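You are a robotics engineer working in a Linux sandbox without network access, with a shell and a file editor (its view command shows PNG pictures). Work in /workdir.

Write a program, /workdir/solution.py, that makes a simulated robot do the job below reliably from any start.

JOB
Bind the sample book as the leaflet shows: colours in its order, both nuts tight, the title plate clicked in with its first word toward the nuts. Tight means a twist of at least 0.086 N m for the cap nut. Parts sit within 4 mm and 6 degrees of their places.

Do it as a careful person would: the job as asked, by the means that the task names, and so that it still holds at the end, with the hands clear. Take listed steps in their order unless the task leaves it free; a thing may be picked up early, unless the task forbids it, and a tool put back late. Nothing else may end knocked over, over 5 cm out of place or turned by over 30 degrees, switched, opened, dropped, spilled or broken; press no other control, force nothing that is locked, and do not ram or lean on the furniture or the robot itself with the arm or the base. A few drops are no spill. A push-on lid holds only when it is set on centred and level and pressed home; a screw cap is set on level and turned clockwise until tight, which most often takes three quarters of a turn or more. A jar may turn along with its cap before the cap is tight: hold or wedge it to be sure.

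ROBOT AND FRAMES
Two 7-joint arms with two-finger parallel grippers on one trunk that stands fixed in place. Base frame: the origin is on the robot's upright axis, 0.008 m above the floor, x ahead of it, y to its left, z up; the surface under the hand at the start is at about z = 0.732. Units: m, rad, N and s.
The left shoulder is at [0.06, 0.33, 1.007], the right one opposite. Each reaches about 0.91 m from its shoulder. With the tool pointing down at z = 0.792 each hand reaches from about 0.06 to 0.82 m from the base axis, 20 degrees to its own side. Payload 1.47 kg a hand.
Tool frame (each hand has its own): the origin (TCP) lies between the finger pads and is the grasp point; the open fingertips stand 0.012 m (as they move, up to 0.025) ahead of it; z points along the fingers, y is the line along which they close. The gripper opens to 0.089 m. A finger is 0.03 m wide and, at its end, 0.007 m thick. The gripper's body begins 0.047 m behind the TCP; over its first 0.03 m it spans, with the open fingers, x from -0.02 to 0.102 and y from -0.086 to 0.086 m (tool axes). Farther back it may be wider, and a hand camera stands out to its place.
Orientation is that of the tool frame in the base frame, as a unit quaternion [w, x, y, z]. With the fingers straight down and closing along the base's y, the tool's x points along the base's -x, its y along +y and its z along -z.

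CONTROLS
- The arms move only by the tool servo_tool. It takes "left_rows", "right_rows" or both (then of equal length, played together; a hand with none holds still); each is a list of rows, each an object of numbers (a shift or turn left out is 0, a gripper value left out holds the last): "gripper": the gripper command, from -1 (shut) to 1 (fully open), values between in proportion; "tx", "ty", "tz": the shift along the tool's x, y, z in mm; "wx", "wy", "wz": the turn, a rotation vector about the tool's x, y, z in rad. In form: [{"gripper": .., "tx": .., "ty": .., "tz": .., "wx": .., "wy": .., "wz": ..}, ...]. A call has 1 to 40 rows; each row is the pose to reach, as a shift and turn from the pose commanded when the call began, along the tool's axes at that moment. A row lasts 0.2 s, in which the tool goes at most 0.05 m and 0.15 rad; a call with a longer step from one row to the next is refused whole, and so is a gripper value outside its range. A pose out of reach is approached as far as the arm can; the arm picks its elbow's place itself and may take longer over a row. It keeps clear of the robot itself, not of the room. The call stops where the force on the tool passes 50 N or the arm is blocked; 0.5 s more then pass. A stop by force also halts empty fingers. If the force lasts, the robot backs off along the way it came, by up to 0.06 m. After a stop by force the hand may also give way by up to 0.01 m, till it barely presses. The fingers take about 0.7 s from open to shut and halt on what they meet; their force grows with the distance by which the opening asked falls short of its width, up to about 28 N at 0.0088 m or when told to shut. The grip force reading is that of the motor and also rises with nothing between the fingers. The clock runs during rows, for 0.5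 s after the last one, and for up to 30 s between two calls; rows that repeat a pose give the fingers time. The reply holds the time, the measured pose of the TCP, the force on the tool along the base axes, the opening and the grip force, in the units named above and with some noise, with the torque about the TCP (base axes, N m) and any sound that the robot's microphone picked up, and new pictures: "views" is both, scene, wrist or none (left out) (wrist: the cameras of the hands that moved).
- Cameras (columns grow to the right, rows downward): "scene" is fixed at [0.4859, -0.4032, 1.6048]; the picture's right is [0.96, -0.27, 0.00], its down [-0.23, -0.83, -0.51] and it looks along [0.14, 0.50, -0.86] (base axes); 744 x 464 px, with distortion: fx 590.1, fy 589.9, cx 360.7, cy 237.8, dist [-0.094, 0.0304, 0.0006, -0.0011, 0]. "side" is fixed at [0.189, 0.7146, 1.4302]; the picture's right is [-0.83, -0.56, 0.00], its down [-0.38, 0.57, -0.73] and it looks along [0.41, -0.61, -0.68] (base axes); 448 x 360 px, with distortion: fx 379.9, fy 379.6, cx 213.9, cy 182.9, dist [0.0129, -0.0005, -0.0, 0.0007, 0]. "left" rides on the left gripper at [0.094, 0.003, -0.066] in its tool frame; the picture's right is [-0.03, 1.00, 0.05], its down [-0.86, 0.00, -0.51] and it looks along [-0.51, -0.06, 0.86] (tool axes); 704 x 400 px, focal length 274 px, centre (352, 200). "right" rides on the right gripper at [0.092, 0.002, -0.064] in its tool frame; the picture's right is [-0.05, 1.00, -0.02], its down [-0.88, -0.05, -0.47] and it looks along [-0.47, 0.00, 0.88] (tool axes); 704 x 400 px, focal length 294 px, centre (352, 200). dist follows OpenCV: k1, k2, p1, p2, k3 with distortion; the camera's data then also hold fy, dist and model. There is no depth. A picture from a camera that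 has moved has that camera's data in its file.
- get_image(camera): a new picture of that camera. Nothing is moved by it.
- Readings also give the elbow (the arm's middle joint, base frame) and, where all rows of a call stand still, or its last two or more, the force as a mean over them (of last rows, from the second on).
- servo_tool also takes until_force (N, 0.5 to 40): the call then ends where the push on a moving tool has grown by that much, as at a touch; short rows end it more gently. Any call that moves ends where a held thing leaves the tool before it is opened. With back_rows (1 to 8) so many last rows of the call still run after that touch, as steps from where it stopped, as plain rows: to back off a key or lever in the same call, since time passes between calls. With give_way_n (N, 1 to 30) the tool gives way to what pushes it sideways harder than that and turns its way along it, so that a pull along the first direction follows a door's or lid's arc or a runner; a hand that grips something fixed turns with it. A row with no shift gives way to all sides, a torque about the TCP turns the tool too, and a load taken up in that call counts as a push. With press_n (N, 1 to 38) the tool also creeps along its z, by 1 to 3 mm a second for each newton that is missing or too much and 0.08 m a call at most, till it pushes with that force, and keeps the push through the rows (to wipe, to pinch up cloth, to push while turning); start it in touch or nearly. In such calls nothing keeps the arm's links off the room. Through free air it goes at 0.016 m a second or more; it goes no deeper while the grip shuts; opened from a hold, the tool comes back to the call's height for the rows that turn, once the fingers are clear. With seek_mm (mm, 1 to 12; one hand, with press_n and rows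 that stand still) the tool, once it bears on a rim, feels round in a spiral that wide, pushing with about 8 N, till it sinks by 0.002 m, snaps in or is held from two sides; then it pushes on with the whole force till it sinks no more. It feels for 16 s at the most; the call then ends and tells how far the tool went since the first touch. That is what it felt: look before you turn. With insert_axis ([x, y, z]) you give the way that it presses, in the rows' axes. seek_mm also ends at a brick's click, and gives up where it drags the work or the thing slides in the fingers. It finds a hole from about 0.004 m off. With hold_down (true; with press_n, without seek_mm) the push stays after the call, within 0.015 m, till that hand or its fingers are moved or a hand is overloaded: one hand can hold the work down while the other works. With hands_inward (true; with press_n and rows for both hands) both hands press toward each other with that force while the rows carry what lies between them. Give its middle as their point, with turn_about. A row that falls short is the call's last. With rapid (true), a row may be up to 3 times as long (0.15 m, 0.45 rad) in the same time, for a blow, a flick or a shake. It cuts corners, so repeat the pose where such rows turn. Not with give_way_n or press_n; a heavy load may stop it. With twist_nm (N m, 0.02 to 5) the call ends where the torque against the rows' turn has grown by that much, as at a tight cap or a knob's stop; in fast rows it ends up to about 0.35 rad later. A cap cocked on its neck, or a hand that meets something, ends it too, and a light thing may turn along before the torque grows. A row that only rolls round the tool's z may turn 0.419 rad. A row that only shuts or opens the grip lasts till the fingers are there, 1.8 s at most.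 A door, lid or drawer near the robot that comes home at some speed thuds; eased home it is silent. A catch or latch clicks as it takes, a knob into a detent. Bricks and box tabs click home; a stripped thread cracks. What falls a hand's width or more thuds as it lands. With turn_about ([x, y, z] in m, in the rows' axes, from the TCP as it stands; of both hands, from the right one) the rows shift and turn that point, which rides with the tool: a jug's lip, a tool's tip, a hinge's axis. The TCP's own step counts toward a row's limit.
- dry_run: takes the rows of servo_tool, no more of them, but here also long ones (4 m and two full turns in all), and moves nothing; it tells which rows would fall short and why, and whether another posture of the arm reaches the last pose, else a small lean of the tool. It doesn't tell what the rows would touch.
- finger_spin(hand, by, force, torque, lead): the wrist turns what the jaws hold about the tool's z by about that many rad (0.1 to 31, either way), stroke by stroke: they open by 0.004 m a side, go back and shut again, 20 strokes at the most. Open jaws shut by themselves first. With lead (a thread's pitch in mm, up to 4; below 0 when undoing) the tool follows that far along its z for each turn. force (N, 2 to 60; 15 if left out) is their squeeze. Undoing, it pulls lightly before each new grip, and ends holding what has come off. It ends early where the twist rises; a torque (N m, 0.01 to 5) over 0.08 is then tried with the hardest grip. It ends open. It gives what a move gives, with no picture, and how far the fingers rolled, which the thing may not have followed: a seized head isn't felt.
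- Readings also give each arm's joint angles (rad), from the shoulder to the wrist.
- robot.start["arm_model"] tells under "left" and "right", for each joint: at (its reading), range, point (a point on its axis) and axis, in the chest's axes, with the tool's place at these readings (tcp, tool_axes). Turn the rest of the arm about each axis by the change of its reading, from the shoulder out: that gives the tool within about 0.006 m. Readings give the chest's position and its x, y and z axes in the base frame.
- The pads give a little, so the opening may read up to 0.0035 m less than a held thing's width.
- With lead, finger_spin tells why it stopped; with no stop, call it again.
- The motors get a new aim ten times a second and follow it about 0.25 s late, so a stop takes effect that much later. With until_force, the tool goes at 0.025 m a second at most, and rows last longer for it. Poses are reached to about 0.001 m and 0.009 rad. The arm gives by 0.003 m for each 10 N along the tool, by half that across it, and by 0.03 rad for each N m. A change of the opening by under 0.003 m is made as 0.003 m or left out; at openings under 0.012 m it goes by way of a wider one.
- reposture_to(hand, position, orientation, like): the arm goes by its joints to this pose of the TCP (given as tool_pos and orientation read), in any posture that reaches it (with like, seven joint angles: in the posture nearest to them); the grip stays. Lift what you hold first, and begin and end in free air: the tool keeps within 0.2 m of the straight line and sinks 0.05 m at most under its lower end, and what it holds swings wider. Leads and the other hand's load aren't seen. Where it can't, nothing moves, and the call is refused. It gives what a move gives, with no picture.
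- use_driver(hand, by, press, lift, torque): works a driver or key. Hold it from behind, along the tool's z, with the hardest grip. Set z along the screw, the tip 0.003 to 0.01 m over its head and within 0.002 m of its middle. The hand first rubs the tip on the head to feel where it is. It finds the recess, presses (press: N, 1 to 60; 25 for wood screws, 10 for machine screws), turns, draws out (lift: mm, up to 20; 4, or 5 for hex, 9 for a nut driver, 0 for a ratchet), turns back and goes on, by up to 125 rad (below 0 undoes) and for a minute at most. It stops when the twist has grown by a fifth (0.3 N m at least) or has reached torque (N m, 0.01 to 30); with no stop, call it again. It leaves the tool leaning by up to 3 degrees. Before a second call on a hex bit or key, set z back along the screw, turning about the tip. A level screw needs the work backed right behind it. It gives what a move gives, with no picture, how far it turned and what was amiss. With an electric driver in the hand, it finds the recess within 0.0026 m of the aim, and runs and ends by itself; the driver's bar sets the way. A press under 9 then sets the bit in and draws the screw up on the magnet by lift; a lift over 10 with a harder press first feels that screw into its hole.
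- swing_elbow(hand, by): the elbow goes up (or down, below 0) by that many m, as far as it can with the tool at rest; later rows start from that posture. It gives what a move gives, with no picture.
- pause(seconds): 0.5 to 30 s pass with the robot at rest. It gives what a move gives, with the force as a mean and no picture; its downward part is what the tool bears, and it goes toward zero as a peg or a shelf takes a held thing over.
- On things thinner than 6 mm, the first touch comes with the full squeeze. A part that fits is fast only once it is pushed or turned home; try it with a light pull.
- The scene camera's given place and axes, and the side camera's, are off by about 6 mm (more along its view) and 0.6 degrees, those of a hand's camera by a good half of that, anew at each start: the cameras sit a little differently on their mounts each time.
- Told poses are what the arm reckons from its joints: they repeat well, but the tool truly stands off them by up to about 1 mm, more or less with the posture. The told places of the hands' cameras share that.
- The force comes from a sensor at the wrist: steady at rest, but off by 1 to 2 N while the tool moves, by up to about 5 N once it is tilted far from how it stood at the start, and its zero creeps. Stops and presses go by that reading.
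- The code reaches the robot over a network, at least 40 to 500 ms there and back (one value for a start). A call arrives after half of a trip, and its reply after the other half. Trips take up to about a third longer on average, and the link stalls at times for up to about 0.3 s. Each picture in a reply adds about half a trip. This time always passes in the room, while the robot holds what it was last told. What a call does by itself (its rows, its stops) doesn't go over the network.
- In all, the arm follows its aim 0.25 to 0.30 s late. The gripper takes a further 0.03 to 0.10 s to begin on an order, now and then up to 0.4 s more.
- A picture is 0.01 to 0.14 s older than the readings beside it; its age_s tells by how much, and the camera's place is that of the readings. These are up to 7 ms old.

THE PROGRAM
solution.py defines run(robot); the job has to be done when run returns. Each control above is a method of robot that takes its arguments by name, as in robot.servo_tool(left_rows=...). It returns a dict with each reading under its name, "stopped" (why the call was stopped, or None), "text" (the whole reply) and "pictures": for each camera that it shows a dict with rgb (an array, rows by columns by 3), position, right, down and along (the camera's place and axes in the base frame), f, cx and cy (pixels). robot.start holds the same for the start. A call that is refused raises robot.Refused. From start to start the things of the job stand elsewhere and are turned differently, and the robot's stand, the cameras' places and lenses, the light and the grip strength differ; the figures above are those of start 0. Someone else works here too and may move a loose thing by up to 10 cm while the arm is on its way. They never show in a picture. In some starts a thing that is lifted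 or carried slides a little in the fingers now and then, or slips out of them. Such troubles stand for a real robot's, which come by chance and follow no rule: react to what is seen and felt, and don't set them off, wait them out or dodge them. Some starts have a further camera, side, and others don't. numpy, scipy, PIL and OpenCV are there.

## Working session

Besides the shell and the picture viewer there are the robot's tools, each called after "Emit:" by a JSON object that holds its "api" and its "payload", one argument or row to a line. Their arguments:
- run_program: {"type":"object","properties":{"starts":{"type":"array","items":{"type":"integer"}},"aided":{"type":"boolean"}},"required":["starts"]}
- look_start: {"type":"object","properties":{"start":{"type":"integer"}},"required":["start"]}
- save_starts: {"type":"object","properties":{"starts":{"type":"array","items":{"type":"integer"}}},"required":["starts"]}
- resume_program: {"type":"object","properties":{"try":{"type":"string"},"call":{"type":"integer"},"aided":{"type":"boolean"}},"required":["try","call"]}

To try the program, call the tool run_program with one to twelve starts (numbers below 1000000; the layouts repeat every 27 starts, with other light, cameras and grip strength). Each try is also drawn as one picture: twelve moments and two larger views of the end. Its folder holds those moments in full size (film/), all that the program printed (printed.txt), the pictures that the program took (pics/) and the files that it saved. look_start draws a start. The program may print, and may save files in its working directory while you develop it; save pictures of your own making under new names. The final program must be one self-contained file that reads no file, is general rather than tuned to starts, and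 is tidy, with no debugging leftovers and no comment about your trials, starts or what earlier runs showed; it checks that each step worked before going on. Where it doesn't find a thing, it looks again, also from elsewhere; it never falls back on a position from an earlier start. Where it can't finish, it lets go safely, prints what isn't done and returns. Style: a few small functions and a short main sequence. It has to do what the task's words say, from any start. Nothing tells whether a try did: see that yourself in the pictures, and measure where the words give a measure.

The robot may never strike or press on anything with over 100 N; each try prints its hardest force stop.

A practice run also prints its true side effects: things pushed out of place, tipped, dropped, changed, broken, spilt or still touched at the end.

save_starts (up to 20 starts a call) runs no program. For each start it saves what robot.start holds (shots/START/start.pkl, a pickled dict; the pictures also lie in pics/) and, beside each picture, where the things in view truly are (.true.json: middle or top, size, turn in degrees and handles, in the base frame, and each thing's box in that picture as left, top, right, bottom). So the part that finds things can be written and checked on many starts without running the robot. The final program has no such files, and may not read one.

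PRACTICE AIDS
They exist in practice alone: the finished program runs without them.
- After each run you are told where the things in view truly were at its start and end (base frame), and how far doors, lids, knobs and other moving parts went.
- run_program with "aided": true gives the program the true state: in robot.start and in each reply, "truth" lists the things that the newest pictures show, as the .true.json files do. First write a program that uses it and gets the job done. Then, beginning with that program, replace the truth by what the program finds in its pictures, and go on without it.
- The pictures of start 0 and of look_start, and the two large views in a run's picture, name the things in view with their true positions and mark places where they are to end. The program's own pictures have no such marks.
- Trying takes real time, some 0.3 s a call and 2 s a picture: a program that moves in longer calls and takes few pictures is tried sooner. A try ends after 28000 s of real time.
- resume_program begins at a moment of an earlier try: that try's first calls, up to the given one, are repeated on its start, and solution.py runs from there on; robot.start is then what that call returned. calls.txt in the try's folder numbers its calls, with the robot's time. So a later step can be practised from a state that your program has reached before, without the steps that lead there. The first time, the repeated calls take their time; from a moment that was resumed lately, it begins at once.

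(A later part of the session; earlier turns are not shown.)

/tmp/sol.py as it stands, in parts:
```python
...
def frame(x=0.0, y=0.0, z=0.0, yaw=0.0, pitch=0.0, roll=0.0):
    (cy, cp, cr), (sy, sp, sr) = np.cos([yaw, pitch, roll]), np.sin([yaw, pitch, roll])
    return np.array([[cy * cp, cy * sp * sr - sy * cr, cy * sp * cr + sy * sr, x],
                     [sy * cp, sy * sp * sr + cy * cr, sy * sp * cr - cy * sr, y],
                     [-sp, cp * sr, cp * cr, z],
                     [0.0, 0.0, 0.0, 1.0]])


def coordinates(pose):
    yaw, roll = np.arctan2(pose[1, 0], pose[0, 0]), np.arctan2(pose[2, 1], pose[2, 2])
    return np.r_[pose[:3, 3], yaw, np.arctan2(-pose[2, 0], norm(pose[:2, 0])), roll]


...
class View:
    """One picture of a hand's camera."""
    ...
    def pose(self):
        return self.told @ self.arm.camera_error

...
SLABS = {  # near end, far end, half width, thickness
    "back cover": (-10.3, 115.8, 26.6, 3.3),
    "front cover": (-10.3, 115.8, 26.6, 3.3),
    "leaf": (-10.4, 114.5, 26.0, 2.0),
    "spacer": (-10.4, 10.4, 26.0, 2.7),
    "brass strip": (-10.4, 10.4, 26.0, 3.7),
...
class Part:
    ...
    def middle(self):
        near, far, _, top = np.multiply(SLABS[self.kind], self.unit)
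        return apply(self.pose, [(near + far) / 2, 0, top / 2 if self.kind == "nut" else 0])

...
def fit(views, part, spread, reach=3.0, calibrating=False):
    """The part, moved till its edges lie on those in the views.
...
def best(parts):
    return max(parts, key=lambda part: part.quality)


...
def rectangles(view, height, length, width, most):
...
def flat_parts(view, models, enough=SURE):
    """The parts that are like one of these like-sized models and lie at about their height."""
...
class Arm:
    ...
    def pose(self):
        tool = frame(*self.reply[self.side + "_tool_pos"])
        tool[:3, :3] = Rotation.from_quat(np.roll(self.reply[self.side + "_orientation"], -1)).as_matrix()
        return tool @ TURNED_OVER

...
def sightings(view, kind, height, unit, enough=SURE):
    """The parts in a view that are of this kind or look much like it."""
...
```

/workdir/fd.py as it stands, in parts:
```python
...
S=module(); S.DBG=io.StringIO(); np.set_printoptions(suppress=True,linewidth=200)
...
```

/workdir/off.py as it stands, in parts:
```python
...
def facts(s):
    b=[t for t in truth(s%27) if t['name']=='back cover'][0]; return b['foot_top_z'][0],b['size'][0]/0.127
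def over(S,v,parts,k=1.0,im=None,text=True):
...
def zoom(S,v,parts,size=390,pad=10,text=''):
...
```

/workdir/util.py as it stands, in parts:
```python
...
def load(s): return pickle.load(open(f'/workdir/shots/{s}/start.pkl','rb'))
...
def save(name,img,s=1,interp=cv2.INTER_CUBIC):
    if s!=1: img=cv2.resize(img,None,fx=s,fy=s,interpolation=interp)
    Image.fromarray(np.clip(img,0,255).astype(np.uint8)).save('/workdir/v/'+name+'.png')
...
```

Emit:
{"api": "run_program", "payload": {
  "starts": [140,141,142,143,144,145,146,147,148,149,150,151]
}}

```text
start 140: the program ran to its end; ended at 1536 s after 605 calls; force stops 0; side effects: none; picture: runs/058_start140/film.png
truly, at the start (base frame, m): back cover middle [0.624, 0.144, 0.774], turned -20.0 degrees; green sample leaf middle [0.636, 0.461, 0.767], turned 86.0 degrees; spacer middle [0.618, -0.03, 0.767], turned 47.0 degrees; red sample leaf middle [0.711, 0.46, 0.767], turned 83.0 degrees; spacer middle [0.609, -0.084, 0.767], turned -120.0 degrees; blue sample leaf middle [0.561, 0.311, 0.767], turned -92.0 degrees; spacer middle [0.602, -0.139, 0.767], turned -103.0 degrees; yellow sample leaf middle [0.48, 0.458, 0.767], turned -104.0 degrees; spacer middle [0.592, -0.186, 0.767], turned 57.0 degrees; purple sample leaf middle [0.564, 0.459, 0.767], turned -89.0 degrees; spacer middle [0.7, -0.047, 0.767], turned -96.0 degrees; orange sample leaf middle [0.717, 0.313, 0.767], turned -100.0 degrees; spacer middle [0.667, -0.2, 0.767], turned -123.0 degrees; black sample leaf middle [0.483, 0.307, 0.767], turned 94.0 degrees; spacer middle [0.677, -0.148, 0.767], turned 71.0 degrees; front cover middle [0.636, 0.304, 0.767], turned -99.0 degrees
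truly, at the end (base frame, m): back cover middle [0.386, 0.03, 0.773], turned 84.0 degrees; green sample leaf middle [0.387, 0.029, 0.753], turned 84.0 degrees; spacer middle [0.38, -0.024, 0.778], turned 84.0 degrees; red sample leaf middle [0.386, 0.029, 0.758], turned 83.0 degrees; spacer middle [0.38, -0.024, 0.759], turned -97.0 degrees; blue sample leaf middle [0.386, 0.029, 0.764], turned 84.0 degrees; spacer middle [0.38, -0.024, 0.783], turned -96.0 degrees; yellow sample leaf middle [0.386, 0.029, 0.769], turned 84.0 degrees; spacer middle [0.38, -0.024, 0.773], turned 83.0 degrees; purple sample leaf middle [0.386, 0.029, 0.774], turned 84.0 degrees; spacer middle [0.38, -0.024, 0.754], turned -96.0 degrees; orange sample leaf middle [0.386, 0.029, 0.779], turned 84.0 degrees; spacer middle [0.38, -0.024, 0.768], turned -96.0 degrees; black sample leaf middle [0.386, 0.029, 0.785], turned 83.0 degrees; spacer middle [0.381, -0.024, 0.764], turned 84.0 degrees; front cover middle [0.387, 0.029, 0.79], turned 83.0 degrees
The book is bound.

start 141: the program ran to its end; ended at 1583 s after 661 calls; force stops 0; side effects: none; picture: runs/058_start141/film.png
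truly, at the start (base frame, m): back cover middle [0.614, 0.066, 0.774], turned 161.0 degrees; green sample leaf middle [0.488, 0.437, 0.766], turned 105.0 degrees; spacer middle [0.648, -0.037, 0.765], turned -89.0 degrees; red sample leaf middle [0.652, 0.294, 0.766], turned 99.0 degrees; spacer middle [0.645, -0.095, 0.765], turned 112.0 degrees; blue sample leaf middle [0.723, 0.304, 0.766], turned 96.0 degrees; spacer middle [0.653, -0.15, 0.765], turned -91.0 degrees; yellow sample leaf middle [0.704, 0.465, 0.766], turned 101.0 degrees; spacer middle [0.658, -0.203, 0.765], turned 111.0 degrees; purple sample leaf middle [0.561, 0.447, 0.766], turned 101.0 degrees; spacer middle [0.728, -0.038, 0.765], turned 105.0 degrees; orange sample leaf middle [0.633, 0.454, 0.766], turned 96.0 degrees; spacer middle [0.733, -0.206, 0.765], turned -92.0 degrees; black sample leaf middle [0.507, 0.278, 0.766], turned -86.0 degrees; spacer middle [0.736, -0.147, 0.765], turned 81.0 degrees; front cover middle [0.578, 0.286, 0.767], turned -84.0 degrees
truly, at the end (base frame, m): back cover middle [0.396, 0.037, 0.774], turned 88.0 degrees; green sample leaf middle [0.396, 0.036, 0.754], turned 88.0 degrees; spacer middle [0.394, -0.018, 0.755], turned -92.0 degrees; red sample leaf middle [0.396, 0.037, 0.759], turned 88.0 degrees; spacer middle [0.394, -0.018, 0.779], turned 87.0 degrees; blue sample leaf middle [0.396, 0.036, 0.764], turned 88.0 degrees; spacer middle [0.394, -0.018, 0.764], turned -92.0 degrees; yellow sample leaf middle [0.396, 0.037, 0.769], turned 87.0 degrees; spacer middle [0.394, -0.018, 0.769], turned 88.0 degrees; purple sample leaf middle [0.397, 0.036, 0.775], turned 88.0 degrees; spacer middle [0.394, -0.018, 0.784], turned 87.0 degrees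; orange sample leaf middle [0.397, 0.036, 0.78], turned 87.0 degrees; spacer middle [0.394, -0.017, 0.759], turned -93.0 degrees; black sample leaf middle [0.397, 0.036, 0.786], turned 87.0 degrees; spacer middle [0.394, -0.018, 0.774], turned 88.0 degrees; front cover middle [0.397, 0.037, 0.792], turned 87.0 degrees
The book is bound.

start 142: the program ran to its end; ended at 1537 s after 660 calls; force stops 0; side effects: none; picture: runs/058_start142/film.png
truly, at the start (base frame, m): back cover middle [0.554, 0.102, 0.763], turned 20.0 degrees; green sample leaf middle [0.662, 0.448, 0.758], turned 69.0 degrees; spacer middle [0.577, -0.042, 0.757], turned -80.0 degrees; red sample leaf middle [0.514, 0.483, 0.758], turned 72.0 degrees; spacer middle [0.584, -0.097, 0.757], turned 129.0 degrees; blue sample leaf middle [0.475, 0.322, 0.758], turned -83.0 degrees; spacer middle [0.601, -0.154, 0.757], turned 83.0 degrees; yellow sample leaf middle [0.553, 0.302, 0.758], turned 88.0 degrees; spacer middle [0.606, -0.203, 0.757], turned 104.0 degrees; purple sample leaf middle [0.702, 0.27, 0.758], turned 91.0 degrees; spacer middle [0.668, -0.035, 0.757], turned 106.0 degrees; orange sample leaf middle [0.627, 0.285, 0.758], turned 87.0 degrees; spacer middle [0.674, -0.083, 0.757], turned 107.0 degrees; black sample leaf middle [0.74, 0.433, 0.758], turned 72.0 degrees; spacer middle [0.691, -0.131, 0.757], turned -108.0 degrees; front cover middle [0.596, 0.471, 0.758], turned -116.0 degrees
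truly, at the end (base frame, m): back cover middle [0.394, 0.028, 0.763], turned 88.0 degrees; green sample leaf middle [0.395, 0.026, 0.744], turned 88.0 degrees; spacer middle [0.392, -0.023, 0.772], turned -93.0 degrees; red sample leaf middle [0.394, 0.027, 0.749], turned 88.0 degrees; spacer middle [0.393, -0.023, 0.767], turned 87.0 degrees; blue sample leaf middle [0.394, 0.027, 0.754], turned 88.0 degrees; spacer middle [0.392, -0.023, 0.759], turned 87.0 degrees; yellow sample leaf middle [0.394, 0.027, 0.759], turned 87.0 degrees; spacer middle [0.392, -0.023, 0.749], turned 88.0 degrees; purple sample leaf middle [0.394, 0.027, 0.764], turned 88.0 degrees; spacer middle [0.392, -0.023, 0.754], turned 88.0 degrees; orange sample leaf middle [0.395, 0.027, 0.769], turned 87.0 degrees; spacer middle [0.392, -0.023, 0.763], turned 88.0 degrees; black sample leaf middle [0.394, 0.027, 0.774], turned 88.0 degrees; spacer middle [0.392, -0.024, 0.745], turned -92.0 degrees; front cover middle [0.395, 0.027, 0.779], turned 88.0 degrees
leaf 2: the leaf did not go over the posts
The book is bound.

start 143: the program ran to its end; ended at 1594 s after 654 calls; force stops 0; side effects: none; picture: runs/058_start143/film.png
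truly, at the start (base frame, m): back cover middle [0.647, 0.144, 0.76], turned -49.0 degrees; green sample leaf middle [0.57, 0.317, 0.755], turned 83.0 degrees; spacer middle [0.743, -0.206, 0.753], turned -129.0 degrees; red sample leaf middle [0.649, 0.304, 0.755], turned 82.0 degrees; spacer middle [0.697, -0.026, 0.753], turned -112.0 degrees; blue sample leaf middle [0.725, 0.289, 0.755], turned 77.0 degrees; spacer middle [0.67, -0.138, 0.753], turned 52.0 degrees; yellow sample leaf middle [0.814, 0.276, 0.755], turned 85.0 degrees; spacer middle [0.66, -0.192, 0.753], turned -109.0 degrees; purple sample leaf middle [0.669, 0.461, 0.755], turned 76.0 degrees; spacer middle [0.785, -0.045, 0.753], turned 50.0 degrees; orange sample leaf middle [0.755, 0.449, 0.755], turned 78.0 degrees; spacer middle [0.687, -0.085, 0.753], turned 45.0 degrees; black sample leaf middle [0.832, 0.436, 0.755], turned 75.0 degrees; spacer middle [0.758, -0.152, 0.753], turned -70.0 degrees; front cover middle [0.588, 0.477, 0.755], turned -103.0 degrees
truly, at the end (base frame, m): back cover middle [0.391, 0.037, 0.76], turned 91.0 degrees; green sample leaf middle [0.392, 0.036, 0.74], turned 91.0 degrees; spacer middle [0.393, -0.015, 0.76], turned -89.0 degrees; red sample leaf middle [0.391, 0.036, 0.746], turned 92.0 degrees; spacer middle [0.392, -0.015, 0.741], turned -89.0 degrees; blue sample leaf middle [0.392, 0.036, 0.751], turned 91.0 degrees; spacer middle [0.393, -0.015, 0.765], turned 91.0 degrees; yellow sample leaf middle [0.391, 0.036, 0.756], turned 91.0 degrees; spacer middle [0.392, -0.015, 0.755], turned -89.0 degrees; purple sample leaf middle [0.392, 0.036, 0.761], turned 91.0 degrees; spacer middle [0.392, -0.015, 0.751], turned 91.0 degrees; orange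 sample leaf middle [0.392, 0.036, 0.766], turned 91.0 degrees; spacer middle [0.393, -0.015, 0.769], turned 91.0 degrees; black sample leaf middle [0.392, 0.036, 0.771], turned 91.0 degrees; spacer middle [0.393, -0.015, 0.746], turned -88.0 degrees; front cover middle [0.392, 0.037, 0.777], turned 91.0 degrees
The book is bound.

start 144: the program ran to its end; ended at 543 s after 197 calls; force stops 0; side effects: none; picture: runs/058_start144/film.png
truly, at the start (base frame, m): back cover middle [0.592, 0.166, 0.764], turned -137.0 degrees; green sample leaf middle [0.757, 0.35, 0.76], turned 98.0 degrees; spacer middle [0.668, 0.025, 0.757], turned 96.0 degrees; red sample leaf middle [0.611, 0.506, 0.76], turned 91.0 degrees; spacer middle [0.745, -0.146, 0.757], turned 87.0 degrees; blue sample leaf middle [0.608, 0.358, 0.76], turned 87.0 degrees; spacer middle [0.667, -0.08, 0.757], turned 61.0 degrees; yellow sample leaf middle [0.689, 0.506, 0.76], turned -95.0 degrees; spacer middle [0.664, -0.141, 0.757], turned 83.0 degrees; purple sample leaf middle [0.53, 0.51, 0.76], turned -85.0 degrees; spacer middle [0.75, 0.027, 0.757], turned 105.0 degrees; orange sample leaf middle [0.528, 0.353, 0.76], turned 86.0 degrees; spacer middle [0.756, -0.033, 0.757], turned -84.0 degrees; black sample leaf middle [0.685, 0.354, 0.76], turned 98.0 degrees; spacer middle [0.752, -0.086, 0.757], turned -106.0 degrees; front cover middle [0.769, 0.509, 0.76], turned -105.0 degrees
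truly, at the end (base frame, m): back cover middle [0.389, 0.031, 0.764], turned 90.0 degrees; green sample leaf middle [0.757, 0.35, 0.76], turned 98.0 degrees; spacer middle [0.668, 0.025, 0.757], turned 96.0 degrees; red sample leaf middle [0.611, 0.506, 0.76], turned 91.0 degrees; spacer middle [0.745, -0.146, 0.757], turned 87.0 degrees; blue sample leaf middle [0.608, 0.358, 0.76], turned 87.0 degrees; spacer middle [0.667, -0.08, 0.757], turned 61.0 degrees; yellow sample leaf middle [0.689, 0.506, 0.76], turned -95.0 degrees; spacer middle [0.664, -0.141, 0.757], turned 83.0 degrees; purple sample leaf middle [0.53, 0.51, 0.76], turned -85.0 degrees; spacer middle [0.75, 0.027, 0.757], turned 105.0 degrees; orange sample leaf middle [0.528, 0.353, 0.76], turned 86.0 degrees; spacer middle [0.756, -0.033, 0.757], turned -84.0 degrees; black sample leaf middle [0.685, 0.354, 0.76], turned 98.0 degrees; spacer middle [0.752, -0.086, 0.757], turned -106.0 degrees; front cover middle [0.769, 0.509, 0.76], turned -105.0 degrees
finding the leaves: not all parts on the left are to be seen
finding the leaves: not all parts on the left are to be seen
finding the leaves: not all parts on the left are to be seen
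finding the leaves: not all parts on the left are to be seen
finding the leaves: not all parts on the left are to be seen
Not done: finding the leaves, finding the spacers, leaf 1, spacer 1, leaf 2, spacer 2, leaf 3, spacer 3, leaf 4, spacer 4, leaf 5, spacer 5, leaf 6, spacer 6, leaf 7, spacer 7, front cover, brass strip, first nut, second nut, tightening the nuts, title plate

start 145: the program ran to its end; ended at 828 s after 193 calls; force stops 0; side effects: none; picture: runs/058_start145/film.png
truly, at the start (base frame, m): back cover middle [0.636, -0.015, 0.773], turned 141.0 degrees; green sample leaf middle [0.558, 0.207, 0.765], turned 66.0 degrees; spacer middle [0.616, -0.162, 0.764], turned 113.0 degrees; red sample leaf middle [0.75, 0.321, 0.765], turned 73.0 degrees; spacer middle [0.739, -0.299, 0.764], turned 111.0 degrees; blue sample leaf middle [0.825, 0.291, 0.765], turned 83.0 degrees; spacer middle [0.639, -0.258, 0.764], turned 77.0 degrees; yellow sample leaf middle [0.631, 0.178, 0.765], turned 77.0 degrees; spacer middle [0.647, -0.31, 0.764], turned -85.0 degrees; purple sample leaf middle [0.704, 0.164, 0.765], turned 84.0 degrees; spacer middle [0.71, -0.145, 0.764], turned -118.0 degrees; orange sample leaf middle [0.783, 0.138, 0.765], turned 71.0 degrees; spacer middle [0.714, -0.199, 0.764], turned -73.0 degrees; black sample leaf middle [0.674, 0.338, 0.765], turned -104.0 degrees; spacer middle [0.722, -0.248, 0.764], turned -46.0 degrees; front cover middle [0.599, 0.354, 0.765], turned 67.0 degrees
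truly, at the end (base frame, m): back cover middle [0.636, -0.015, 0.773], turned 141.0 degrees; green sample leaf middle [0.558, 0.207, 0.765], turned 66.0 degrees; spacer middle [0.616, -0.162, 0.764], turned 113.0 degrees; red sample leaf middle [0.75, 0.321, 0.765], turned 73.0 degrees; spacer middle [0.739, -0.299, 0.764], turned 111.0 degrees; blue sample leaf middle [0.825, 0.291, 0.765], turned 83.0 degrees; spacer middle [0.639, -0.258, 0.764], turned 77.0 degrees; yellow sample leaf middle [0.631, 0.178, 0.765], turned 77.0 degrees; spacer middle [0.647, -0.31, 0.764], turned -85.0 degrees; purple sample leaf middle [0.704, 0.164, 0.765], turned 84.0 degrees; spacer middle [0.71, -0.145, 0.764], turned -118.0 degrees; orange sample leaf middle [0.783, 0.138, 0.765], turned 71.0 degrees; spacer middle [0.714, -0.199, 0.764], turned -73.0 degrees; black sample leaf middle [0.674, 0.338, 0.765], turned -104.0 degrees; spacer middle [0.722, -0.248, 0.764], turned -46.0 degrees; front cover middle [0.599, 0.354, 0.765], turned 67.0 degrees
back cover: the back cover is not to be seen
back cover: the back cover is not to be seen
back cover: the back cover is not to be seen
back cover: the back cover is not to be seen
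back cover: the back cover is not to be seen
Not done: back cover, finding the leaves, finding the spacers, leaf 1, spacer 1, leaf 2, spacer 2, leaf 3, spacer 3, leaf 4, spacer 4, leaf 5, spacer 5, leaf 6, spacer 6, leaf 7, spacer 7, front cover, brass strip, first nut, second nut, tightening the nuts, title plate

start 146: the program ran to its end; ended at 1564 s after 723 calls; force stops 0; side effects: none; picture: runs/058_start146/film.png
truly, at the start (base frame, m): back cover middle [0.64, 0.037, 0.773], turned -103.0 degrees; green sample leaf middle [0.873, 0.335, 0.768], turned -121.0 degrees; spacer middle [0.651, -0.13, 0.766], turned 111.0 degrees; red sample leaf middle [0.651, 0.41, 0.768], turned -127.0 degrees; spacer middle [0.652, -0.177, 0.766], turned -74.0 degrees; blue sample leaf middle [0.799, 0.362, 0.768], turned 55.0 degrees; spacer middle [0.663, -0.229, 0.766], turned 88.0 degrees; yellow sample leaf middle [0.67, 0.233, 0.768], turned -102.0 degrees; spacer middle [0.661, -0.276, 0.766], turned -89.0 degrees; purple sample leaf middle [0.593, 0.26, 0.768], turned 74.0 degrees; spacer middle [0.731, -0.125, 0.766], turned -66.0 degrees; orange sample leaf middle [0.818, 0.178, 0.768], turned 81.0 degrees; spacer middle [0.742, -0.278, 0.766], turned 77.0 degrees; black sample leaf middle [0.721, 0.383, 0.768], turned 47.0 degrees; spacer middle [0.739, -0.223, 0.766], turned -109.0 degrees; front cover middle [0.739, 0.209, 0.768], turned -102.0 degrees
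truly, at the end (base frame, m): back cover middle [0.391, 0.032, 0.773], turned 88.0 degrees; green sample leaf middle [0.392, 0.031, 0.754], turned 87.0 degrees; spacer middle [0.39, -0.019, 0.773], turned 88.0 degrees; red sample leaf middle [0.391, 0.032, 0.759], turned 88.0 degrees; spacer middle [0.39, -0.019, 0.759], turned -93.0 degrees; blue sample leaf middle [0.391, 0.032, 0.764], turned 88.0 degrees; spacer middle [0.389, -0.019, 0.768], turned 87.0 degrees; yellow sample leaf middle [0.392, 0.032, 0.769], turned 87.0 degrees; spacer middle [0.39, -0.019, 0.755], turned -93.0 degrees; purple sample leaf middle [0.391, 0.032, 0.774], turned 88.0 degrees; spacer middle [0.39, -0.019, 0.764], turned -92.0 degrees; orange sample leaf middle [0.391, 0.032, 0.779], turned 88.0 degrees; spacer middle [0.389, -0.019, 0.782], turned 88.0 degrees; black sample leaf middle [0.391, 0.032, 0.784], turned 88.0 degrees; spacer middle [0.39, -0.019, 0.777], turned -92.0 degrees; front cover middle [0.392, 0.032, 0.789], turned 88.0 degrees
leaf 3: the leaf did not go over the posts
leaf 3: the fingers find no room beside the part
leaf 6: the leaf did not go over the posts
The book is bound.

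start 147: the program ran to its end; ended at 1557 s after 657 calls; force stops 0; side effects: none; picture: runs/058_start147/film.png
truly, at the start (base frame, m): back cover middle [0.575, 0.051, 0.762], turned -36.0 degrees; green sample leaf middle [0.652, 0.232, 0.756], turned 79.0 degrees; spacer middle [0.648, -0.118, 0.755], turned 96.0 degrees; red sample leaf middle [0.624, 0.407, 0.756], turned 66.0 degrees; spacer middle [0.639, -0.161, 0.755], turned -93.0 degrees; blue sample leaf middle [0.58, 0.254, 0.756], turned 83.0 degrees; spacer middle [0.629, -0.218, 0.755], turned 70.0 degrees; yellow sample leaf middle [0.723, 0.208, 0.756], turned 74.0 degrees; spacer middle [0.613, -0.265, 0.755], turned -91.0 degrees; purple sample leaf middle [0.848, 0.326, 0.756], turned 60.0 degrees; spacer middle [0.731, -0.134, 0.755], turned -117.0 degrees; orange sample leaf middle [0.801, 0.182, 0.756], turned 60.0 degrees; spacer middle [0.721, -0.188, 0.755], turned -105.0 degrees; black sample leaf middle [0.698, 0.38, 0.756], turned -111.0 degrees; spacer middle [0.712, -0.23, 0.755], turned 101.0 degrees; front cover middle [0.773, 0.352, 0.757], turned -112.0 degrees
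truly, at the end (base frame, m): back cover middle [0.395, 0.034, 0.762], turned 91.0 degrees; green sample leaf middle [0.395, 0.033, 0.743], turned 91.0 degrees; spacer middle [0.396, -0.017, 0.757], turned 91.0 degrees; red sample leaf middle [0.395, 0.033, 0.747], turned 91.0 degrees; spacer middle [0.396, -0.017, 0.752], turned -89.0 degrees; blue sample leaf middle [0.395, 0.033, 0.752], turned 91.0 degrees; spacer middle [0.396, -0.017, 0.766], turned 91.0 degrees; yellow sample leaf middle [0.395, 0.033, 0.757], turned 91.0 degrees; spacer middle [0.396, -0.017, 0.77], turned -89.0 degrees; purple sample leaf middle [0.396, 0.033, 0.762], turned 91.0 degrees; spacer middle [0.396, -0.017, 0.761], turned -89.0 degrees; orange sample leaf middle [0.395, 0.033, 0.767], turned 91.0 degrees; spacer middle [0.396, -0.017, 0.743], turned -89.0 degrees; black sample leaf middle [0.395, 0.033, 0.772], turned 91.0 degrees; spacer middle [0.396, -0.017, 0.748], turned 91.0 degrees; front cover middle [0.395, 0.034, 0.778], turned 91.0 degrees
The book is bound.

start 148: the program ran to its end; ended at 1582 s after 645 calls; force stops 0; side effects: none; picture: runs/058_start148/film.png
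truly, at the start (base frame, m): back cover middle [0.61, 0.024, 0.774], turned -51.0 degrees; green sample leaf middle [0.586, 0.351, 0.767], turned 80.0 degrees; spacer middle [0.627, -0.154, 0.768], turned 84.0 degrees; red sample leaf middle [0.622, 0.192, 0.767], turned 82.0 degrees; spacer middle [0.622, -0.202, 0.768], turned -119.0 degrees; blue sample leaf middle [0.73, 0.321, 0.767], turned 82.0 degrees; spacer middle [0.611, -0.254, 0.768], turned -84.0 degrees; yellow sample leaf middle [0.767, 0.153, 0.767], turned -101.0 degrees; spacer middle [0.606, -0.303, 0.768], turned 61.0 degrees; purple sample leaf middle [0.803, 0.3, 0.767], turned -98.0 degrees; spacer middle [0.707, -0.16, 0.768], turned -78.0 degrees; orange sample leaf middle [0.699, 0.17, 0.767], turned 78.0 degrees; spacer middle [0.696, -0.313, 0.768], turned 119.0 degrees; black sample leaf middle [0.545, 0.213, 0.767], turned 66.0 degrees; spacer middle [0.696, -0.258, 0.768], turned 63.0 degrees; front cover middle [0.655, 0.336, 0.768], turned -94.0 degrees
truly, at the end (base frame, m): back cover middle [0.391, 0.034, 0.774], turned 87.0 degrees; green sample leaf middle [0.391, 0.033, 0.755], turned 87.0 degrees; spacer middle [0.389, -0.016, 0.76], turned 87.0 degrees; red sample leaf middle [0.391, 0.033, 0.759], turned 87.0 degrees; spacer middle [0.389, -0.016, 0.769], turned -93.0 degrees; blue sample leaf middle [0.391, 0.033, 0.764], turned 87.0 degrees; spacer middle [0.389, -0.017, 0.755], turned -93.0 degrees; yellow sample leaf middle [0.391, 0.033, 0.769], turned 87.0 degrees; spacer middle [0.389, -0.017, 0.778], turned 87.0 degrees; purple sample leaf middle [0.392, 0.033, 0.774], turned 87.0 degrees; spacer middle [0.389, -0.016, 0.773], turned -93.0 degrees; orange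 sample leaf middle [0.391, 0.033, 0.779], turned 87.0 degrees; spacer middle [0.389, -0.016, 0.782], turned 87.0 degrees; black sample leaf middle [0.391, 0.033, 0.784], turned 87.0 degrees; spacer middle [0.389, -0.017, 0.764], turned 87.0 degrees; front cover middle [0.392, 0.034, 0.79], turned 87.0 degrees
The book is bound.

start 149: the program ran to its end; ended at 1665 s after 693 calls; force stops 0; side effects: none; picture: runs/058_start149/film.png
truly, at the start (base frame, m): back cover middle [0.664, -0.025, 0.765], turned 9.0 degrees; green sample leaf middle [0.666, 0.166, 0.758], turned 80.0 degrees; spacer middle [0.736, -0.325, 0.758], turned -78.0 degrees; red sample leaf middle [0.766, 0.316, 0.758], turned 85.0 degrees; spacer middle [0.669, -0.208, 0.758], turned -115.0 degrees; blue sample leaf middle [0.837, 0.3, 0.758], turned 78.0 degrees; spacer middle [0.66, -0.266, 0.758], turned 66.0 degrees; yellow sample leaf middle [0.737, 0.156, 0.758], turned 85.0 degrees; spacer middle [0.648, -0.312, 0.758], turned 92.0 degrees; purple sample leaf middle [0.69, 0.325, 0.758], turned 80.0 degrees; spacer middle [0.767, -0.178, 0.758], turned -115.0 degrees; orange sample leaf middle [0.595, 0.181, 0.758], turned 73.0 degrees; spacer middle [0.757, -0.229, 0.758], turned 66.0 degrees; black sample leaf middle [0.624, 0.332, 0.758], turned 79.0 degrees; spacer middle [0.744, -0.28, 0.758], turned -73.0 degrees; front cover middle [0.809, 0.142, 0.759], turned -93.0 degrees
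truly, at the end (base frame, m): back cover middle [0.391, 0.032, 0.765], turned 90.0 degrees; green sample leaf middle [0.392, 0.031, 0.745], turned 90.0 degrees; spacer middle [0.391, -0.021, 0.764], turned -90.0 degrees; red sample leaf middle [0.391, 0.032, 0.75], turned 90.0 degrees; spacer middle [0.391, -0.021, 0.75], turned -90.0 degrees; blue sample leaf middle [0.391, 0.032, 0.755], turned 90.0 degrees; spacer middle [0.391, -0.021, 0.746], turned 90.0 degrees; yellow sample leaf middle [0.391, 0.032, 0.76], turned 90.0 degrees; spacer middle [0.391, -0.021, 0.76], turned 90.0 degrees; purple sample leaf middle [0.391, 0.032, 0.765], turned 90.0 degrees; spacer middle [0.391, -0.021, 0.769], turned -90.0 degrees; orange sample leaf middle [0.391, 0.032, 0.77], turned 90.0 degrees; spacer middle [0.391, -0.021, 0.755], turned 90.0 degrees; black sample leaf middle [0.392, 0.031, 0.776], turned 90.0 degrees; spacer middle [0.392, -0.021, 0.774], turned -90.0 degrees; front cover middle [0.392, 0.032, 0.781], turned 90.0 degrees
The book is bound.

start 150: the program ran to its end; ended at 1859 s after 699 calls; force stops 0; side effects: none; picture: runs/058_start150/film.png
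truly, at the start (base frame, m): back cover middle [0.61, 0.092, 0.771], turned 83.0 degrees; green sample leaf middle [0.554, 0.298, 0.765], turned 91.0 degrees; spacer middle [0.74, -0.205, 0.763], turned 103.0 degrees; red sample leaf middle [0.766, 0.279, 0.765], turned 89.0 degrees; spacer middle [0.655, -0.101, 0.763], turned 74.0 degrees; blue sample leaf middle [0.627, 0.291, 0.765], turned -89.0 degrees; spacer middle [0.657, -0.155, 0.763], turned -100.0 degrees; yellow sample leaf middle [0.78, 0.444, 0.765], turned -100.0 degrees; spacer middle [0.66, -0.203, 0.763], turned 112.0 degrees; purple sample leaf middle [0.696, 0.289, 0.765], turned 92.0 degrees; spacer middle [0.731, -0.043, 0.763], turned 79.0 degrees; orange sample leaf middle [0.562, 0.459, 0.765], turned 85.0 degrees; spacer middle [0.733, -0.099, 0.763], turned 110.0 degrees; black sample leaf middle [0.704, 0.45, 0.765], turned 89.0 degrees; spacer middle [0.732, -0.149, 0.763], turned 90.0 degrees; front cover middle [0.633, 0.455, 0.766], turned -89.0 degrees
truly, at the end (base frame, m): back cover middle [0.391, 0.032, 0.771], turned 90.0 degrees; green sample leaf middle [0.391, 0.031, 0.752], turned 90.0 degrees; spacer middle [0.391, -0.021, 0.771], turned 90.0 degrees; red sample leaf middle [0.39, 0.031, 0.757], turned 90.0 degrees; spacer middle [0.39, -0.02, 0.762], turned 89.0 degrees; blue sample leaf middle [0.391, 0.031, 0.762], turned 90.0 degrees; spacer middle [0.39, -0.021, 0.766], turned -90.0 degrees; yellow sample leaf middle [0.39, 0.031, 0.767], turned 89.0 degrees; spacer middle [0.39, -0.021, 0.78], turned 89.0 degrees; purple sample leaf middle [0.391, 0.031, 0.772], turned 90.0 degrees; spacer middle [0.39, -0.021, 0.757], turned 90.0 degrees; orange sample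 leaf middle [0.391, 0.031, 0.777], turned 90.0 degrees; spacer middle [0.391, -0.021, 0.776], turned 90.0 degrees; black sample leaf middle [0.39, 0.03, 0.782], turned 89.0 degrees; spacer middle [0.39, -0.02, 0.752], turned 90.0 degrees; front cover middle [0.391, 0.031, 0.788], turned 89.0 degrees
second nut: the right arm fell short (stopped in row 5 (right hand): the held thing left the tool; the commanded pose is now the measured one)
The book is bound.

start 151: the program ran to its end; ended at 1723 s after 653 calls; force stops 0; side effects: none; picture: runs/058_start151/film.png
truly, at the start (base frame, m): back cover middle [0.609, 0.088, 0.771], turned -153.0 degrees; green sample leaf middle [0.635, 0.494, 0.765], turned 78.0 degrees; spacer middle [0.639, -0.036, 0.765], turned -71.0 degrees; red sample leaf middle [0.749, 0.312, 0.765], turned 82.0 degrees; spacer middle [0.764, -0.139, 0.765], turned 122.0 degrees; blue sample leaf middle [0.679, 0.323, 0.765], turned 79.0 degrees; spacer middle [0.667, -0.128, 0.765], turned 107.0 degrees; yellow sample leaf middle [0.607, 0.335, 0.765], turned 84.0 degrees; spacer middle [0.683, -0.17, 0.765], turned -67.0 degrees; purple sample leaf middle [0.564, 0.499, 0.765], turned 71.0 degrees; spacer middle [0.71, -0.01, 0.765], turned -81.0 degrees; orange sample leaf middle [0.705, 0.473, 0.765], turned 81.0 degrees; spacer middle [0.727, -0.055, 0.765], turned 111.0 degrees; black sample leaf middle [0.771, 0.462, 0.765], turned 80.0 degrees; spacer middle [0.652, -0.086, 0.765], turned -52.0 degrees; front cover middle [0.539, 0.352, 0.765], turned -92.0 degrees
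truly, at the end (base frame, m): back cover middle [0.391, 0.036, 0.771], turned 88.0 degrees; green sample leaf middle [0.391, 0.035, 0.752], turned 88.0 degrees; spacer middle [0.389, -0.017, 0.771], turned -92.0 degrees; red sample leaf middle [0.391, 0.035, 0.757], turned 88.0 degrees; spacer middle [0.389, -0.017, 0.78], turned 88.0 degrees; blue sample leaf middle [0.391, 0.035, 0.762], turned 87.0 degrees; spacer middle [0.389, -0.017, 0.757], turned 88.0 degrees; yellow sample leaf middle [0.391, 0.035, 0.767], turned 88.0 degrees; spacer middle [0.389, -0.017, 0.766], turned -92.0 degrees; purple sample leaf middle [0.391, 0.035, 0.772], turned 88.0 degrees; spacer middle [0.389, -0.017, 0.752], turned -92.0 degrees; orange sample leaf middle [0.391, 0.035, 0.777], turned 88.0 degrees; spacer middle [0.389, -0.017, 0.762], turned 87.0 degrees; black sample leaf middle [0.391, 0.035, 0.782], turned 88.0 degrees; spacer middle [0.389, -0.017, 0.776], turned -92.0 degrees; front cover middle [0.392, 0.036, 0.788], turned 87.0 degrees
The book is bound.
```

```bash
cd /workdir; cat fj.py; ls runs/058_start144/pics | head -50 | tr '\n' ' '; cat runs/058_start144/pics/020_left.json; head -12 runs/058_start145/calls.txt; cat lastpics.py
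```

```text
# views of a run without a log, using the log of another run of the same start
from fd import *
import json
def jviews(d,twin,side='right'):
    L=log(twin); c=[i for i,(n,a,o) in enumerate(L) if i and side in o.get('pictures',{})][-1]; v,u=setup(twin,c); mount=np.linalg.inv(v.hand)@v.told
    def get(n,opening=0.0888):
        f=f'{d}/pics/{n:03d}_{side}.'; w=S.View(dict(json.load(open(f+'json')),rgb=np.array(Image.open(f+'png').convert('RGB'))),v.arm); w.hand=w.told@np.linalg.inv(mount); w.opening=opening; return w
    return get,v.arm,u
000_left.json 000_left.png 000_right.json 000_right.png 000_scene.json 000_scene.png 000_side.json 000_side.png 005_left.json 005_left.png 012_left.json 012_left.png 015_left.json 015_left.png 017_left.json 017_left.png 020_left.json 020_left.png 022_left.json 022_left.png 025_left.json 025_left.png 034_left.json 034_left.png 036_left.json 036_left.png 053_left.json 053_left.png 055_left.json 055_left.png 059_left.json 059_left.png 062_left.json 062_left.png 065_left.json 065_left.png 067_left.json 067_left.png 070_left.json 070_left.png 073_left.json 073_left.png 075_left.json 075_left.png 078_left.json 078_left.png 080_left.json 080_left.png 083_left.json 083_left.png {"position": [0.6797, 0.1445, 0.9958], "right": [-0.3288, -0.9435, -0.0433], "down": [-0.8216, 0.2632, 0.5056], "along": [-0.4656, 0.2018, -0.8616], "f": 298.0, "cx": 352.0, "cy": 200.0, "age_s": 0.118}1 5.5 s reposture_to
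2 7.3 s reposture_to
3 8.8 s servo_tool
4 8.9 s get_image
5 15.1 s reposture_to
6 16.6 s servo_tool
7 19.2 s servo_tool
8 21.0 s servo_tool
9 21.0 s get_image
10 30.1 s servo_tool
11 30.2 s get_image
12 39.6 s servo_tool
# python lastpics.py RUN : crops of the last two pictures of each finished start
from off import *
ims=[]
for d in sorted(glob.glob(f'runs/{int(sys.argv[1]):03d}_*')):
    if 'is bound' not in open(d+'/printed.txt').read(): continue
    fs=sorted(glob.glob(d+'/pics/*right.png'),key=lambda f:int(f.split('/')[-1].split('_')[0]))
    for f in fs[-1:]:
        im=np.array(Image.open(f).convert('RGB'))[:, :][0:400,200:704].copy()
        cv2.putText(im,d.split('start')[-1],(5,20),0,0.7,(255,0,0),2); ims.append(cv2.resize(im,None,fx=0.75,fy=0.75,interpolation=cv2.INTER_AREA))
save('a',tile(ims,4))
```

```bash
cd /workdir && cat > jv.py <<'E'
from fd import *
import json
def jv(d,side='left',table=0.74):
    """all views of a final run, without calibration"""
    A=types.SimpleNamespace(pose=np.eye(4),opening=0.0888,held=None,camera_error=np.eye(4),table=table,side=side); out={}
    j=json.load(open(f'{d}/pics/000_{side}.json')); mount=S.frame(-0.093,0.002,0.065); mount[:3,:3]=np.c_[j['right'],j['down'],j['along']]
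    def get(n):
        f=f'{d}/pics/{n:03d}_{side}.'; w=S.View(dict(json.load(open(f+'json')),rgb=np.array(Image.open(f+'png').convert('RGB'))),A); w.hand=w.told@np.linalg.inv(mount); return w
    return get,sorted(int(f.split('/')[-1].split('_')[0]) for f in glob.glob(f'{d}/pics/*_{side}.png'))
E
python - <<'E'
from jv import *
ims=[]
g,N=jv('runs/058_start144',table=0.738)
for n in (53,55,59):
    v=g(n); P=S.sightings(v,'leaf',0.748,0.001,0.4); print(n,np.round(S.coordinates(v.hand),2),[(p.kind[:2],np.round(p.middle,2).tolist(),round(float(p.quality),2)) for p in P]); ims.append(over(S,v,P))
ims=ims[:2]
g,N=jv('runs/058_start145',table=0.746)
for n in N[2:8]:
    v=g(n)
    for u in (0.001,0.00104):
        P=S.flat_parts(v,[S.Part(k,S.frame(z=0.74),u) for k in ("back cover", "front cover", "leaf")],0.2)
        print(n,np.round(S.coordinates(v.hand)[:3],2),[(p.kind[:2],np.round(p.middle,3).tolist(),round(float(p.quality),2)) for p in P if p.middle[1]<0.08])
    if n in N[3:5]: ims.append(over(S,v,P))
save('a',tile(ims,2))
E
```

```text
53 [ 0.46  0.02  0.85  1.57  0.   -0.  ] []
55 [ 0.35  0.02  0.86  1.57  0.   -0.  ] [('le', [0.39, 0.03, 0.75], 0.41)]
59 [ 0.6   0.4   0.96  1.57  0.   -0.  ] [('le', [0.53, 0.52, 0.75], 0.94), ('le', [0.61, 0.36, 0.75], 0.98), ('le', [0.69, 0.52, 0.75], 0.96), ('le', [0.69, 0.36, 0.75], 0.98), ('le', [0.61, 0.52, 0.75], 0.97), ('le', [0.76, 0.35, 0.75], 0.97)]
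12 [0.6  0.18 0.96] []
12 [0.6  0.18 0.96] []
15 [0.6  0.07 0.96] []
15 [0.6  0.07 0.96] []
18 [ 0.6  -0.04  0.96] [('ba', [0.63, -0.008, 0.744], 0.22), ('ba', [0.875, -0.07, 0.743], 0.32), ('le', [0.919, 0.045, 0.741], 0.22)]
18 [ 0.6  -0.04  0.96] [('ba', [0.632, -0.008, 0.743], 0.51)]
21 [ 0.6  -0.04  0.96] [('ba', [0.631, -0.011, 0.754], 0.37), ('ba', [0.922, -0.105, 0.741], 0.5), ('ba', [0.873, -0.09, 0.743], 0.27)]
21 [ 0.6  -0.04  0.96] [('ba', [0.632, -0.007, 0.743], 0.39), ('ba', [0.924, -0.104, 0.739], 0.46), ('ba', [0.876, -0.09, 0.74], 0.3), ('ba', [0.91, -0.078, 0.739], 0.23)]
24 [0.6  0.4  0.96] []
24 [0.6  0.4  0.96] []
27 [0.6  0.29 0.96] []
27 [0.6  0.29 0.96] []
```

View /workdir/v/a.png

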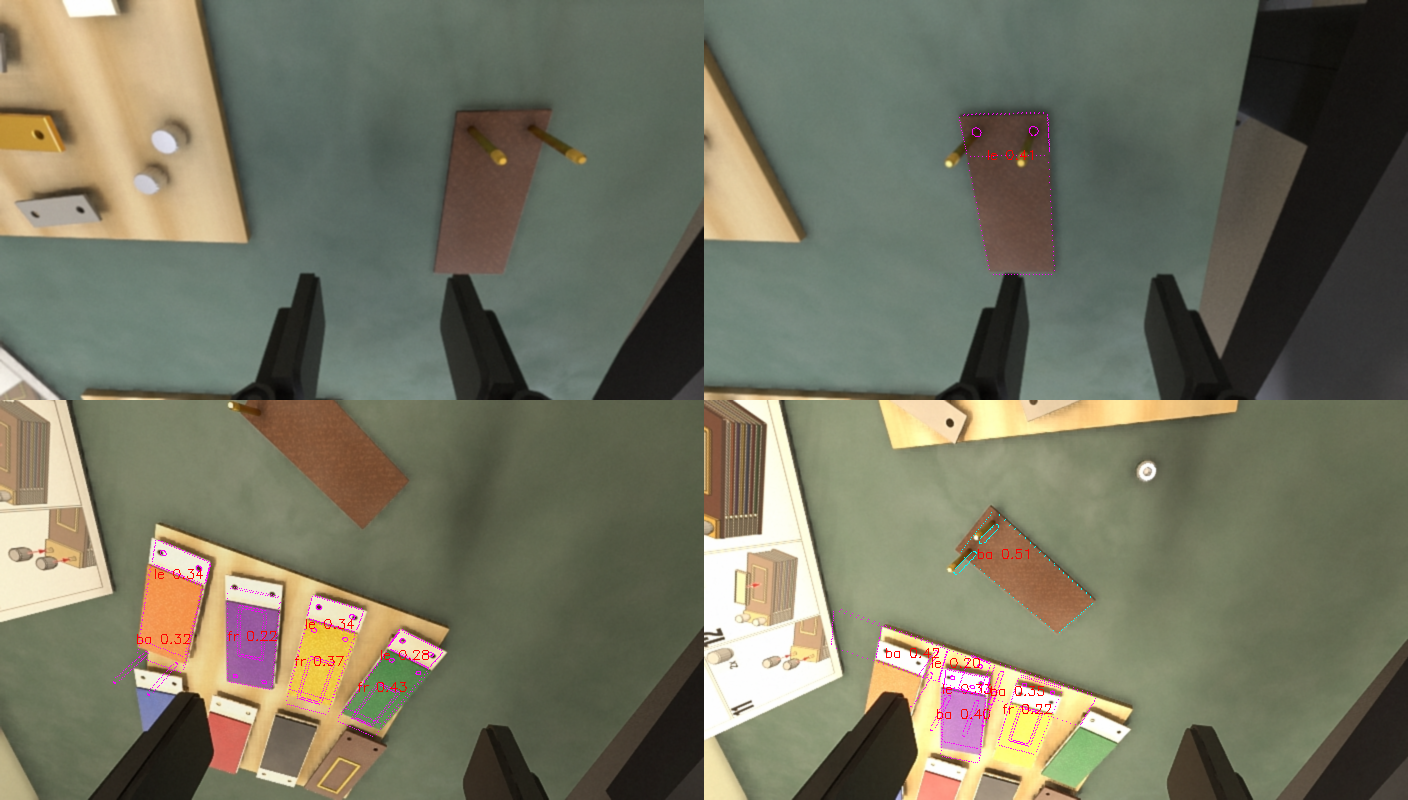

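```bash
cd /workdir && python - <<'E'
from jv import *
print([ (s,round(facts(s)[0],3),round(facts(s)[1],3)) for s in range(27)])
ims=[]
t,u=facts(144); u/=1000
g,N=jv('runs/058_start144',table=t); N=[n for n in N if n>=59]
for n in [N[i] for i in (0,1,5,6,10,11)]:
    v=g(n); P=S.sightings(v,'leaf',t+0.01,u,0.6); print(n,np.round(S.coordinates(v.hand)[:3],2),[(p.kind[:2],np.round(p.middle[:2],2).tolist(),round(float(p.quality),2)) for p in P]); ims.append(over(S,v,P))
save('a',tile([ims[i] for i in (0,1,2,4)],2))
E
```

```text
[(0, 0.732, 1.0), (1, 0.741, 1.008), (2, 0.735, 0.984), (3, 0.731, 1.008), (4, 0.75, 1.039), (5, 0.747, 1.024), (6, 0.747, 1.039), (7, 0.738, 0.961), (8, 0.734, 0.992), (9, 0.739, 0.961), (10, 0.746, 1.031), (11, 0.748, 0.969), (12, 0.737, 0.969), (13, 0.749, 0.961), (14, 0.738, 1.008), (15, 0.745, 0.992), (16, 0.745, 1.0), (17, 0.733, 0.976), (18, 0.744, 0.961), (19, 0.748, 0.992), (20, 0.733, 1.024), (21, 0.747, 0.969), (22, 0.746, 0.976), (23, 0.74, 0.969), (24, 0.75, 1.024), (25, 0.743, 0.992), (26, 0.739, 0.969)]
59 [0.6  0.4  0.96] [('le', [0.53, 0.51], 0.94), ('le', [0.69, 0.51], 0.91), ('le', [0.61, 0.36], 0.98), ('le', [0.61, 0.51], 0.96), ('le', [0.68, 0.35], 0.98), ('le', [0.76, 0.35], 0.97)]
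62 [0.6  0.29 0.96] [('le', [0.61, 0.36], 0.96), ('le', [0.53, 0.35], 0.98), ('le', [0.68, 0.36], 0.98), ('le', [0.53, 0.52], 0.91), ('le', [0.69, 0.51], 0.92)]
73 [0.5  0.4  0.96] [('le', [0.53, 0.51], 0.94), ('le', [0.61, 0.36], 0.99), ('le', [0.69, 0.51], 0.95), ('le', [0.61, 0.51], 0.96), ('le', [0.68, 0.35], 0.98), ('le', [0.53, 0.35], 0.98)]
75 [0.5  0.29 0.96] [('le', [0.61, 0.36], 0.97), ('le', [0.53, 0.36], 0.94), ('le', [0.69, 0.36], 0.95), ('le', [0.76, 0.35], 0.95), ('le', [0.53, 0.52], 0.91)]
85 [0.56 0.4  1.  ] [('le', [0.53, 0.52], 0.94), ('le', [0.69, 0.51], 0.91), ('le', [0.61, 0.36], 0.98), ('le', [0.53, 0.35], 0.97), ('le', [0.69, 0.35], 0.98), ('le', [0.76, 0.35], 0.97), ('le', [0.61, 0.51], 0.96)]
88 [0.56 0.29 1.  ] [('le', [0.69, 0.51], 0.9), ('le', [0.61, 0.36], 0.96), ('le', [0.53, 0.35], 0.96), ('le', [0.69, 0.36], 0.96), ('le', [0.61, 0.51], 0.93), ('le', [0.76, 0.35], 0.94)]
```

View /workdir/v/a.png

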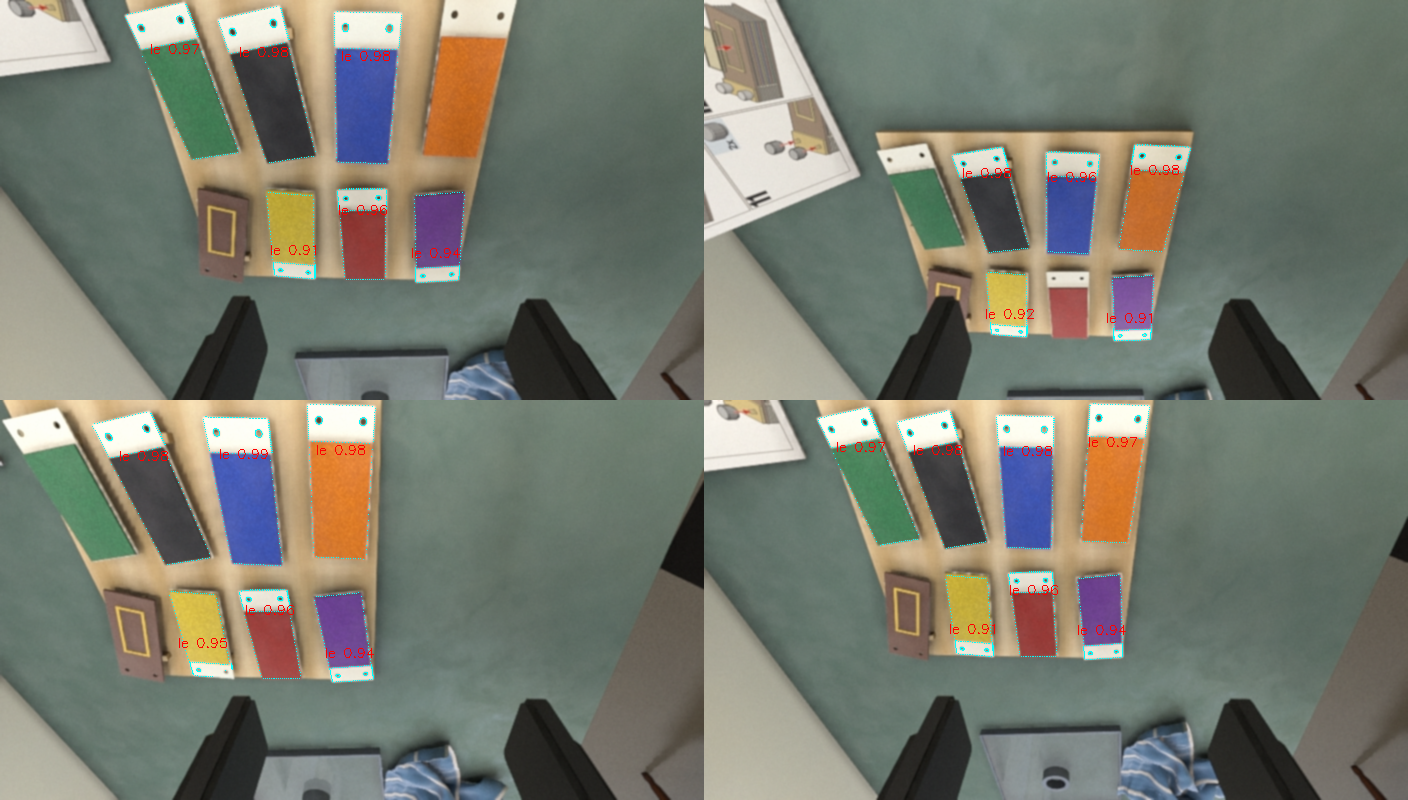

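```bash
cd /workdir && python - <<'E'
from jv import *
t,u=facts(144); u/=1000
g,N=jv('runs/058_start144',table=t); ims=[]
for n in (59,73,85):
    v=g(n)
    for h in (0.01,0.018):
        near,far,half,_=np.multiply(S.SLABS['leaf'],u); top=2*u
        R=list(S.rectangles(v,t+h+top,far-near,2*half,30))
        for i,m in enumerate(R):
            if np.linalg.norm(m[:2,3]-[0.769,0.509])<0.03:
                G=[S.fit([v],S.Part('front cover',m@S.frame(yaw=y)@S.frame(-(near+far)/2,0,-top),u),S.LYING_FLAT) for y in (0,np.pi)]
                print(n,h,'rank',i,np.round(S.coordinates(m)[:4],3),[(round(float(p.quality),2),round(float(p.pose[2,3]-t),3)) for p in G]); ims.append(zoom(S,v,[S.best(G)],260))
save('a',tile(ims,4))
E
```

```text
59 0.01 rank 18 [ 0.769  0.511  0.751 -1.848] [(0.19, 0.014), (0.25, 0.011)]
59 0.01 rank 19 [ 0.745  0.52   0.751 -1.638] [(0.17, 0.008), (0.13, 0.009)]
59 0.01 rank 29 [ 0.779  0.533  0.751 -1.917] [(0.5, 0.008), (0.16, 0.012)]
59 0.018 rank 16 [ 0.763  0.507  0.759 -1.848] [(0.29, 0.028), (0.18, 0.021)]
59 0.018 rank 18 [ 0.741  0.512  0.759 -1.638] [(0.19, 0.017), (0.14, 0.016)]
73 0.01 rank 14 [ 0.778  0.51   0.751 -1.918] [(0.32, 0.014), (0.29, 0.011)]
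73 0.01 rank 17 [ 0.787  0.531  0.751 -1.918] [(0.55, 0.009), (0.19, 0.016)]
73 0.01 rank 20 [ 0.752  0.52   0.751 -1.638] [(0.26, 0.008), (0.14, 0.008)]
73 0.01 rank 27 [ 0.766  0.49   0.751 -1.848] [(0.15, 0.007), (0.14, 0.012)]
73 0.018 rank 14 [ 0.777  0.514  0.759 -1.848] [(0.9, 0.026), (0.36, 0.023)]
73 0.018 rank 18 [ 0.745  0.511  0.759 -1.638] [(0.25, 0.016), (0.17, 0.017)]
85 0.01 rank 16 [ 0.771  0.511  0.751 -1.917] [(0.4, 0.02), (0.24, 0.012)]
85 0.01 rank 20 [ 0.747  0.52   0.751 -1.638] [(0.2, 0.008), (0.12, 0.007)]
85 0.01 rank 22 [ 0.779  0.532  0.751 -1.917] [(0.3, 0.01), (0.16, 0.016)]
85 0.018 rank 16 [ 0.774  0.514  0.759 -1.847] [(0.88, 0.027), (0.33, 0.024)]
85 0.018 rank 19 [ 0.741  0.512  0.759 -1.638] [(0.2, 0.017), (0.12, 0.015)]
```

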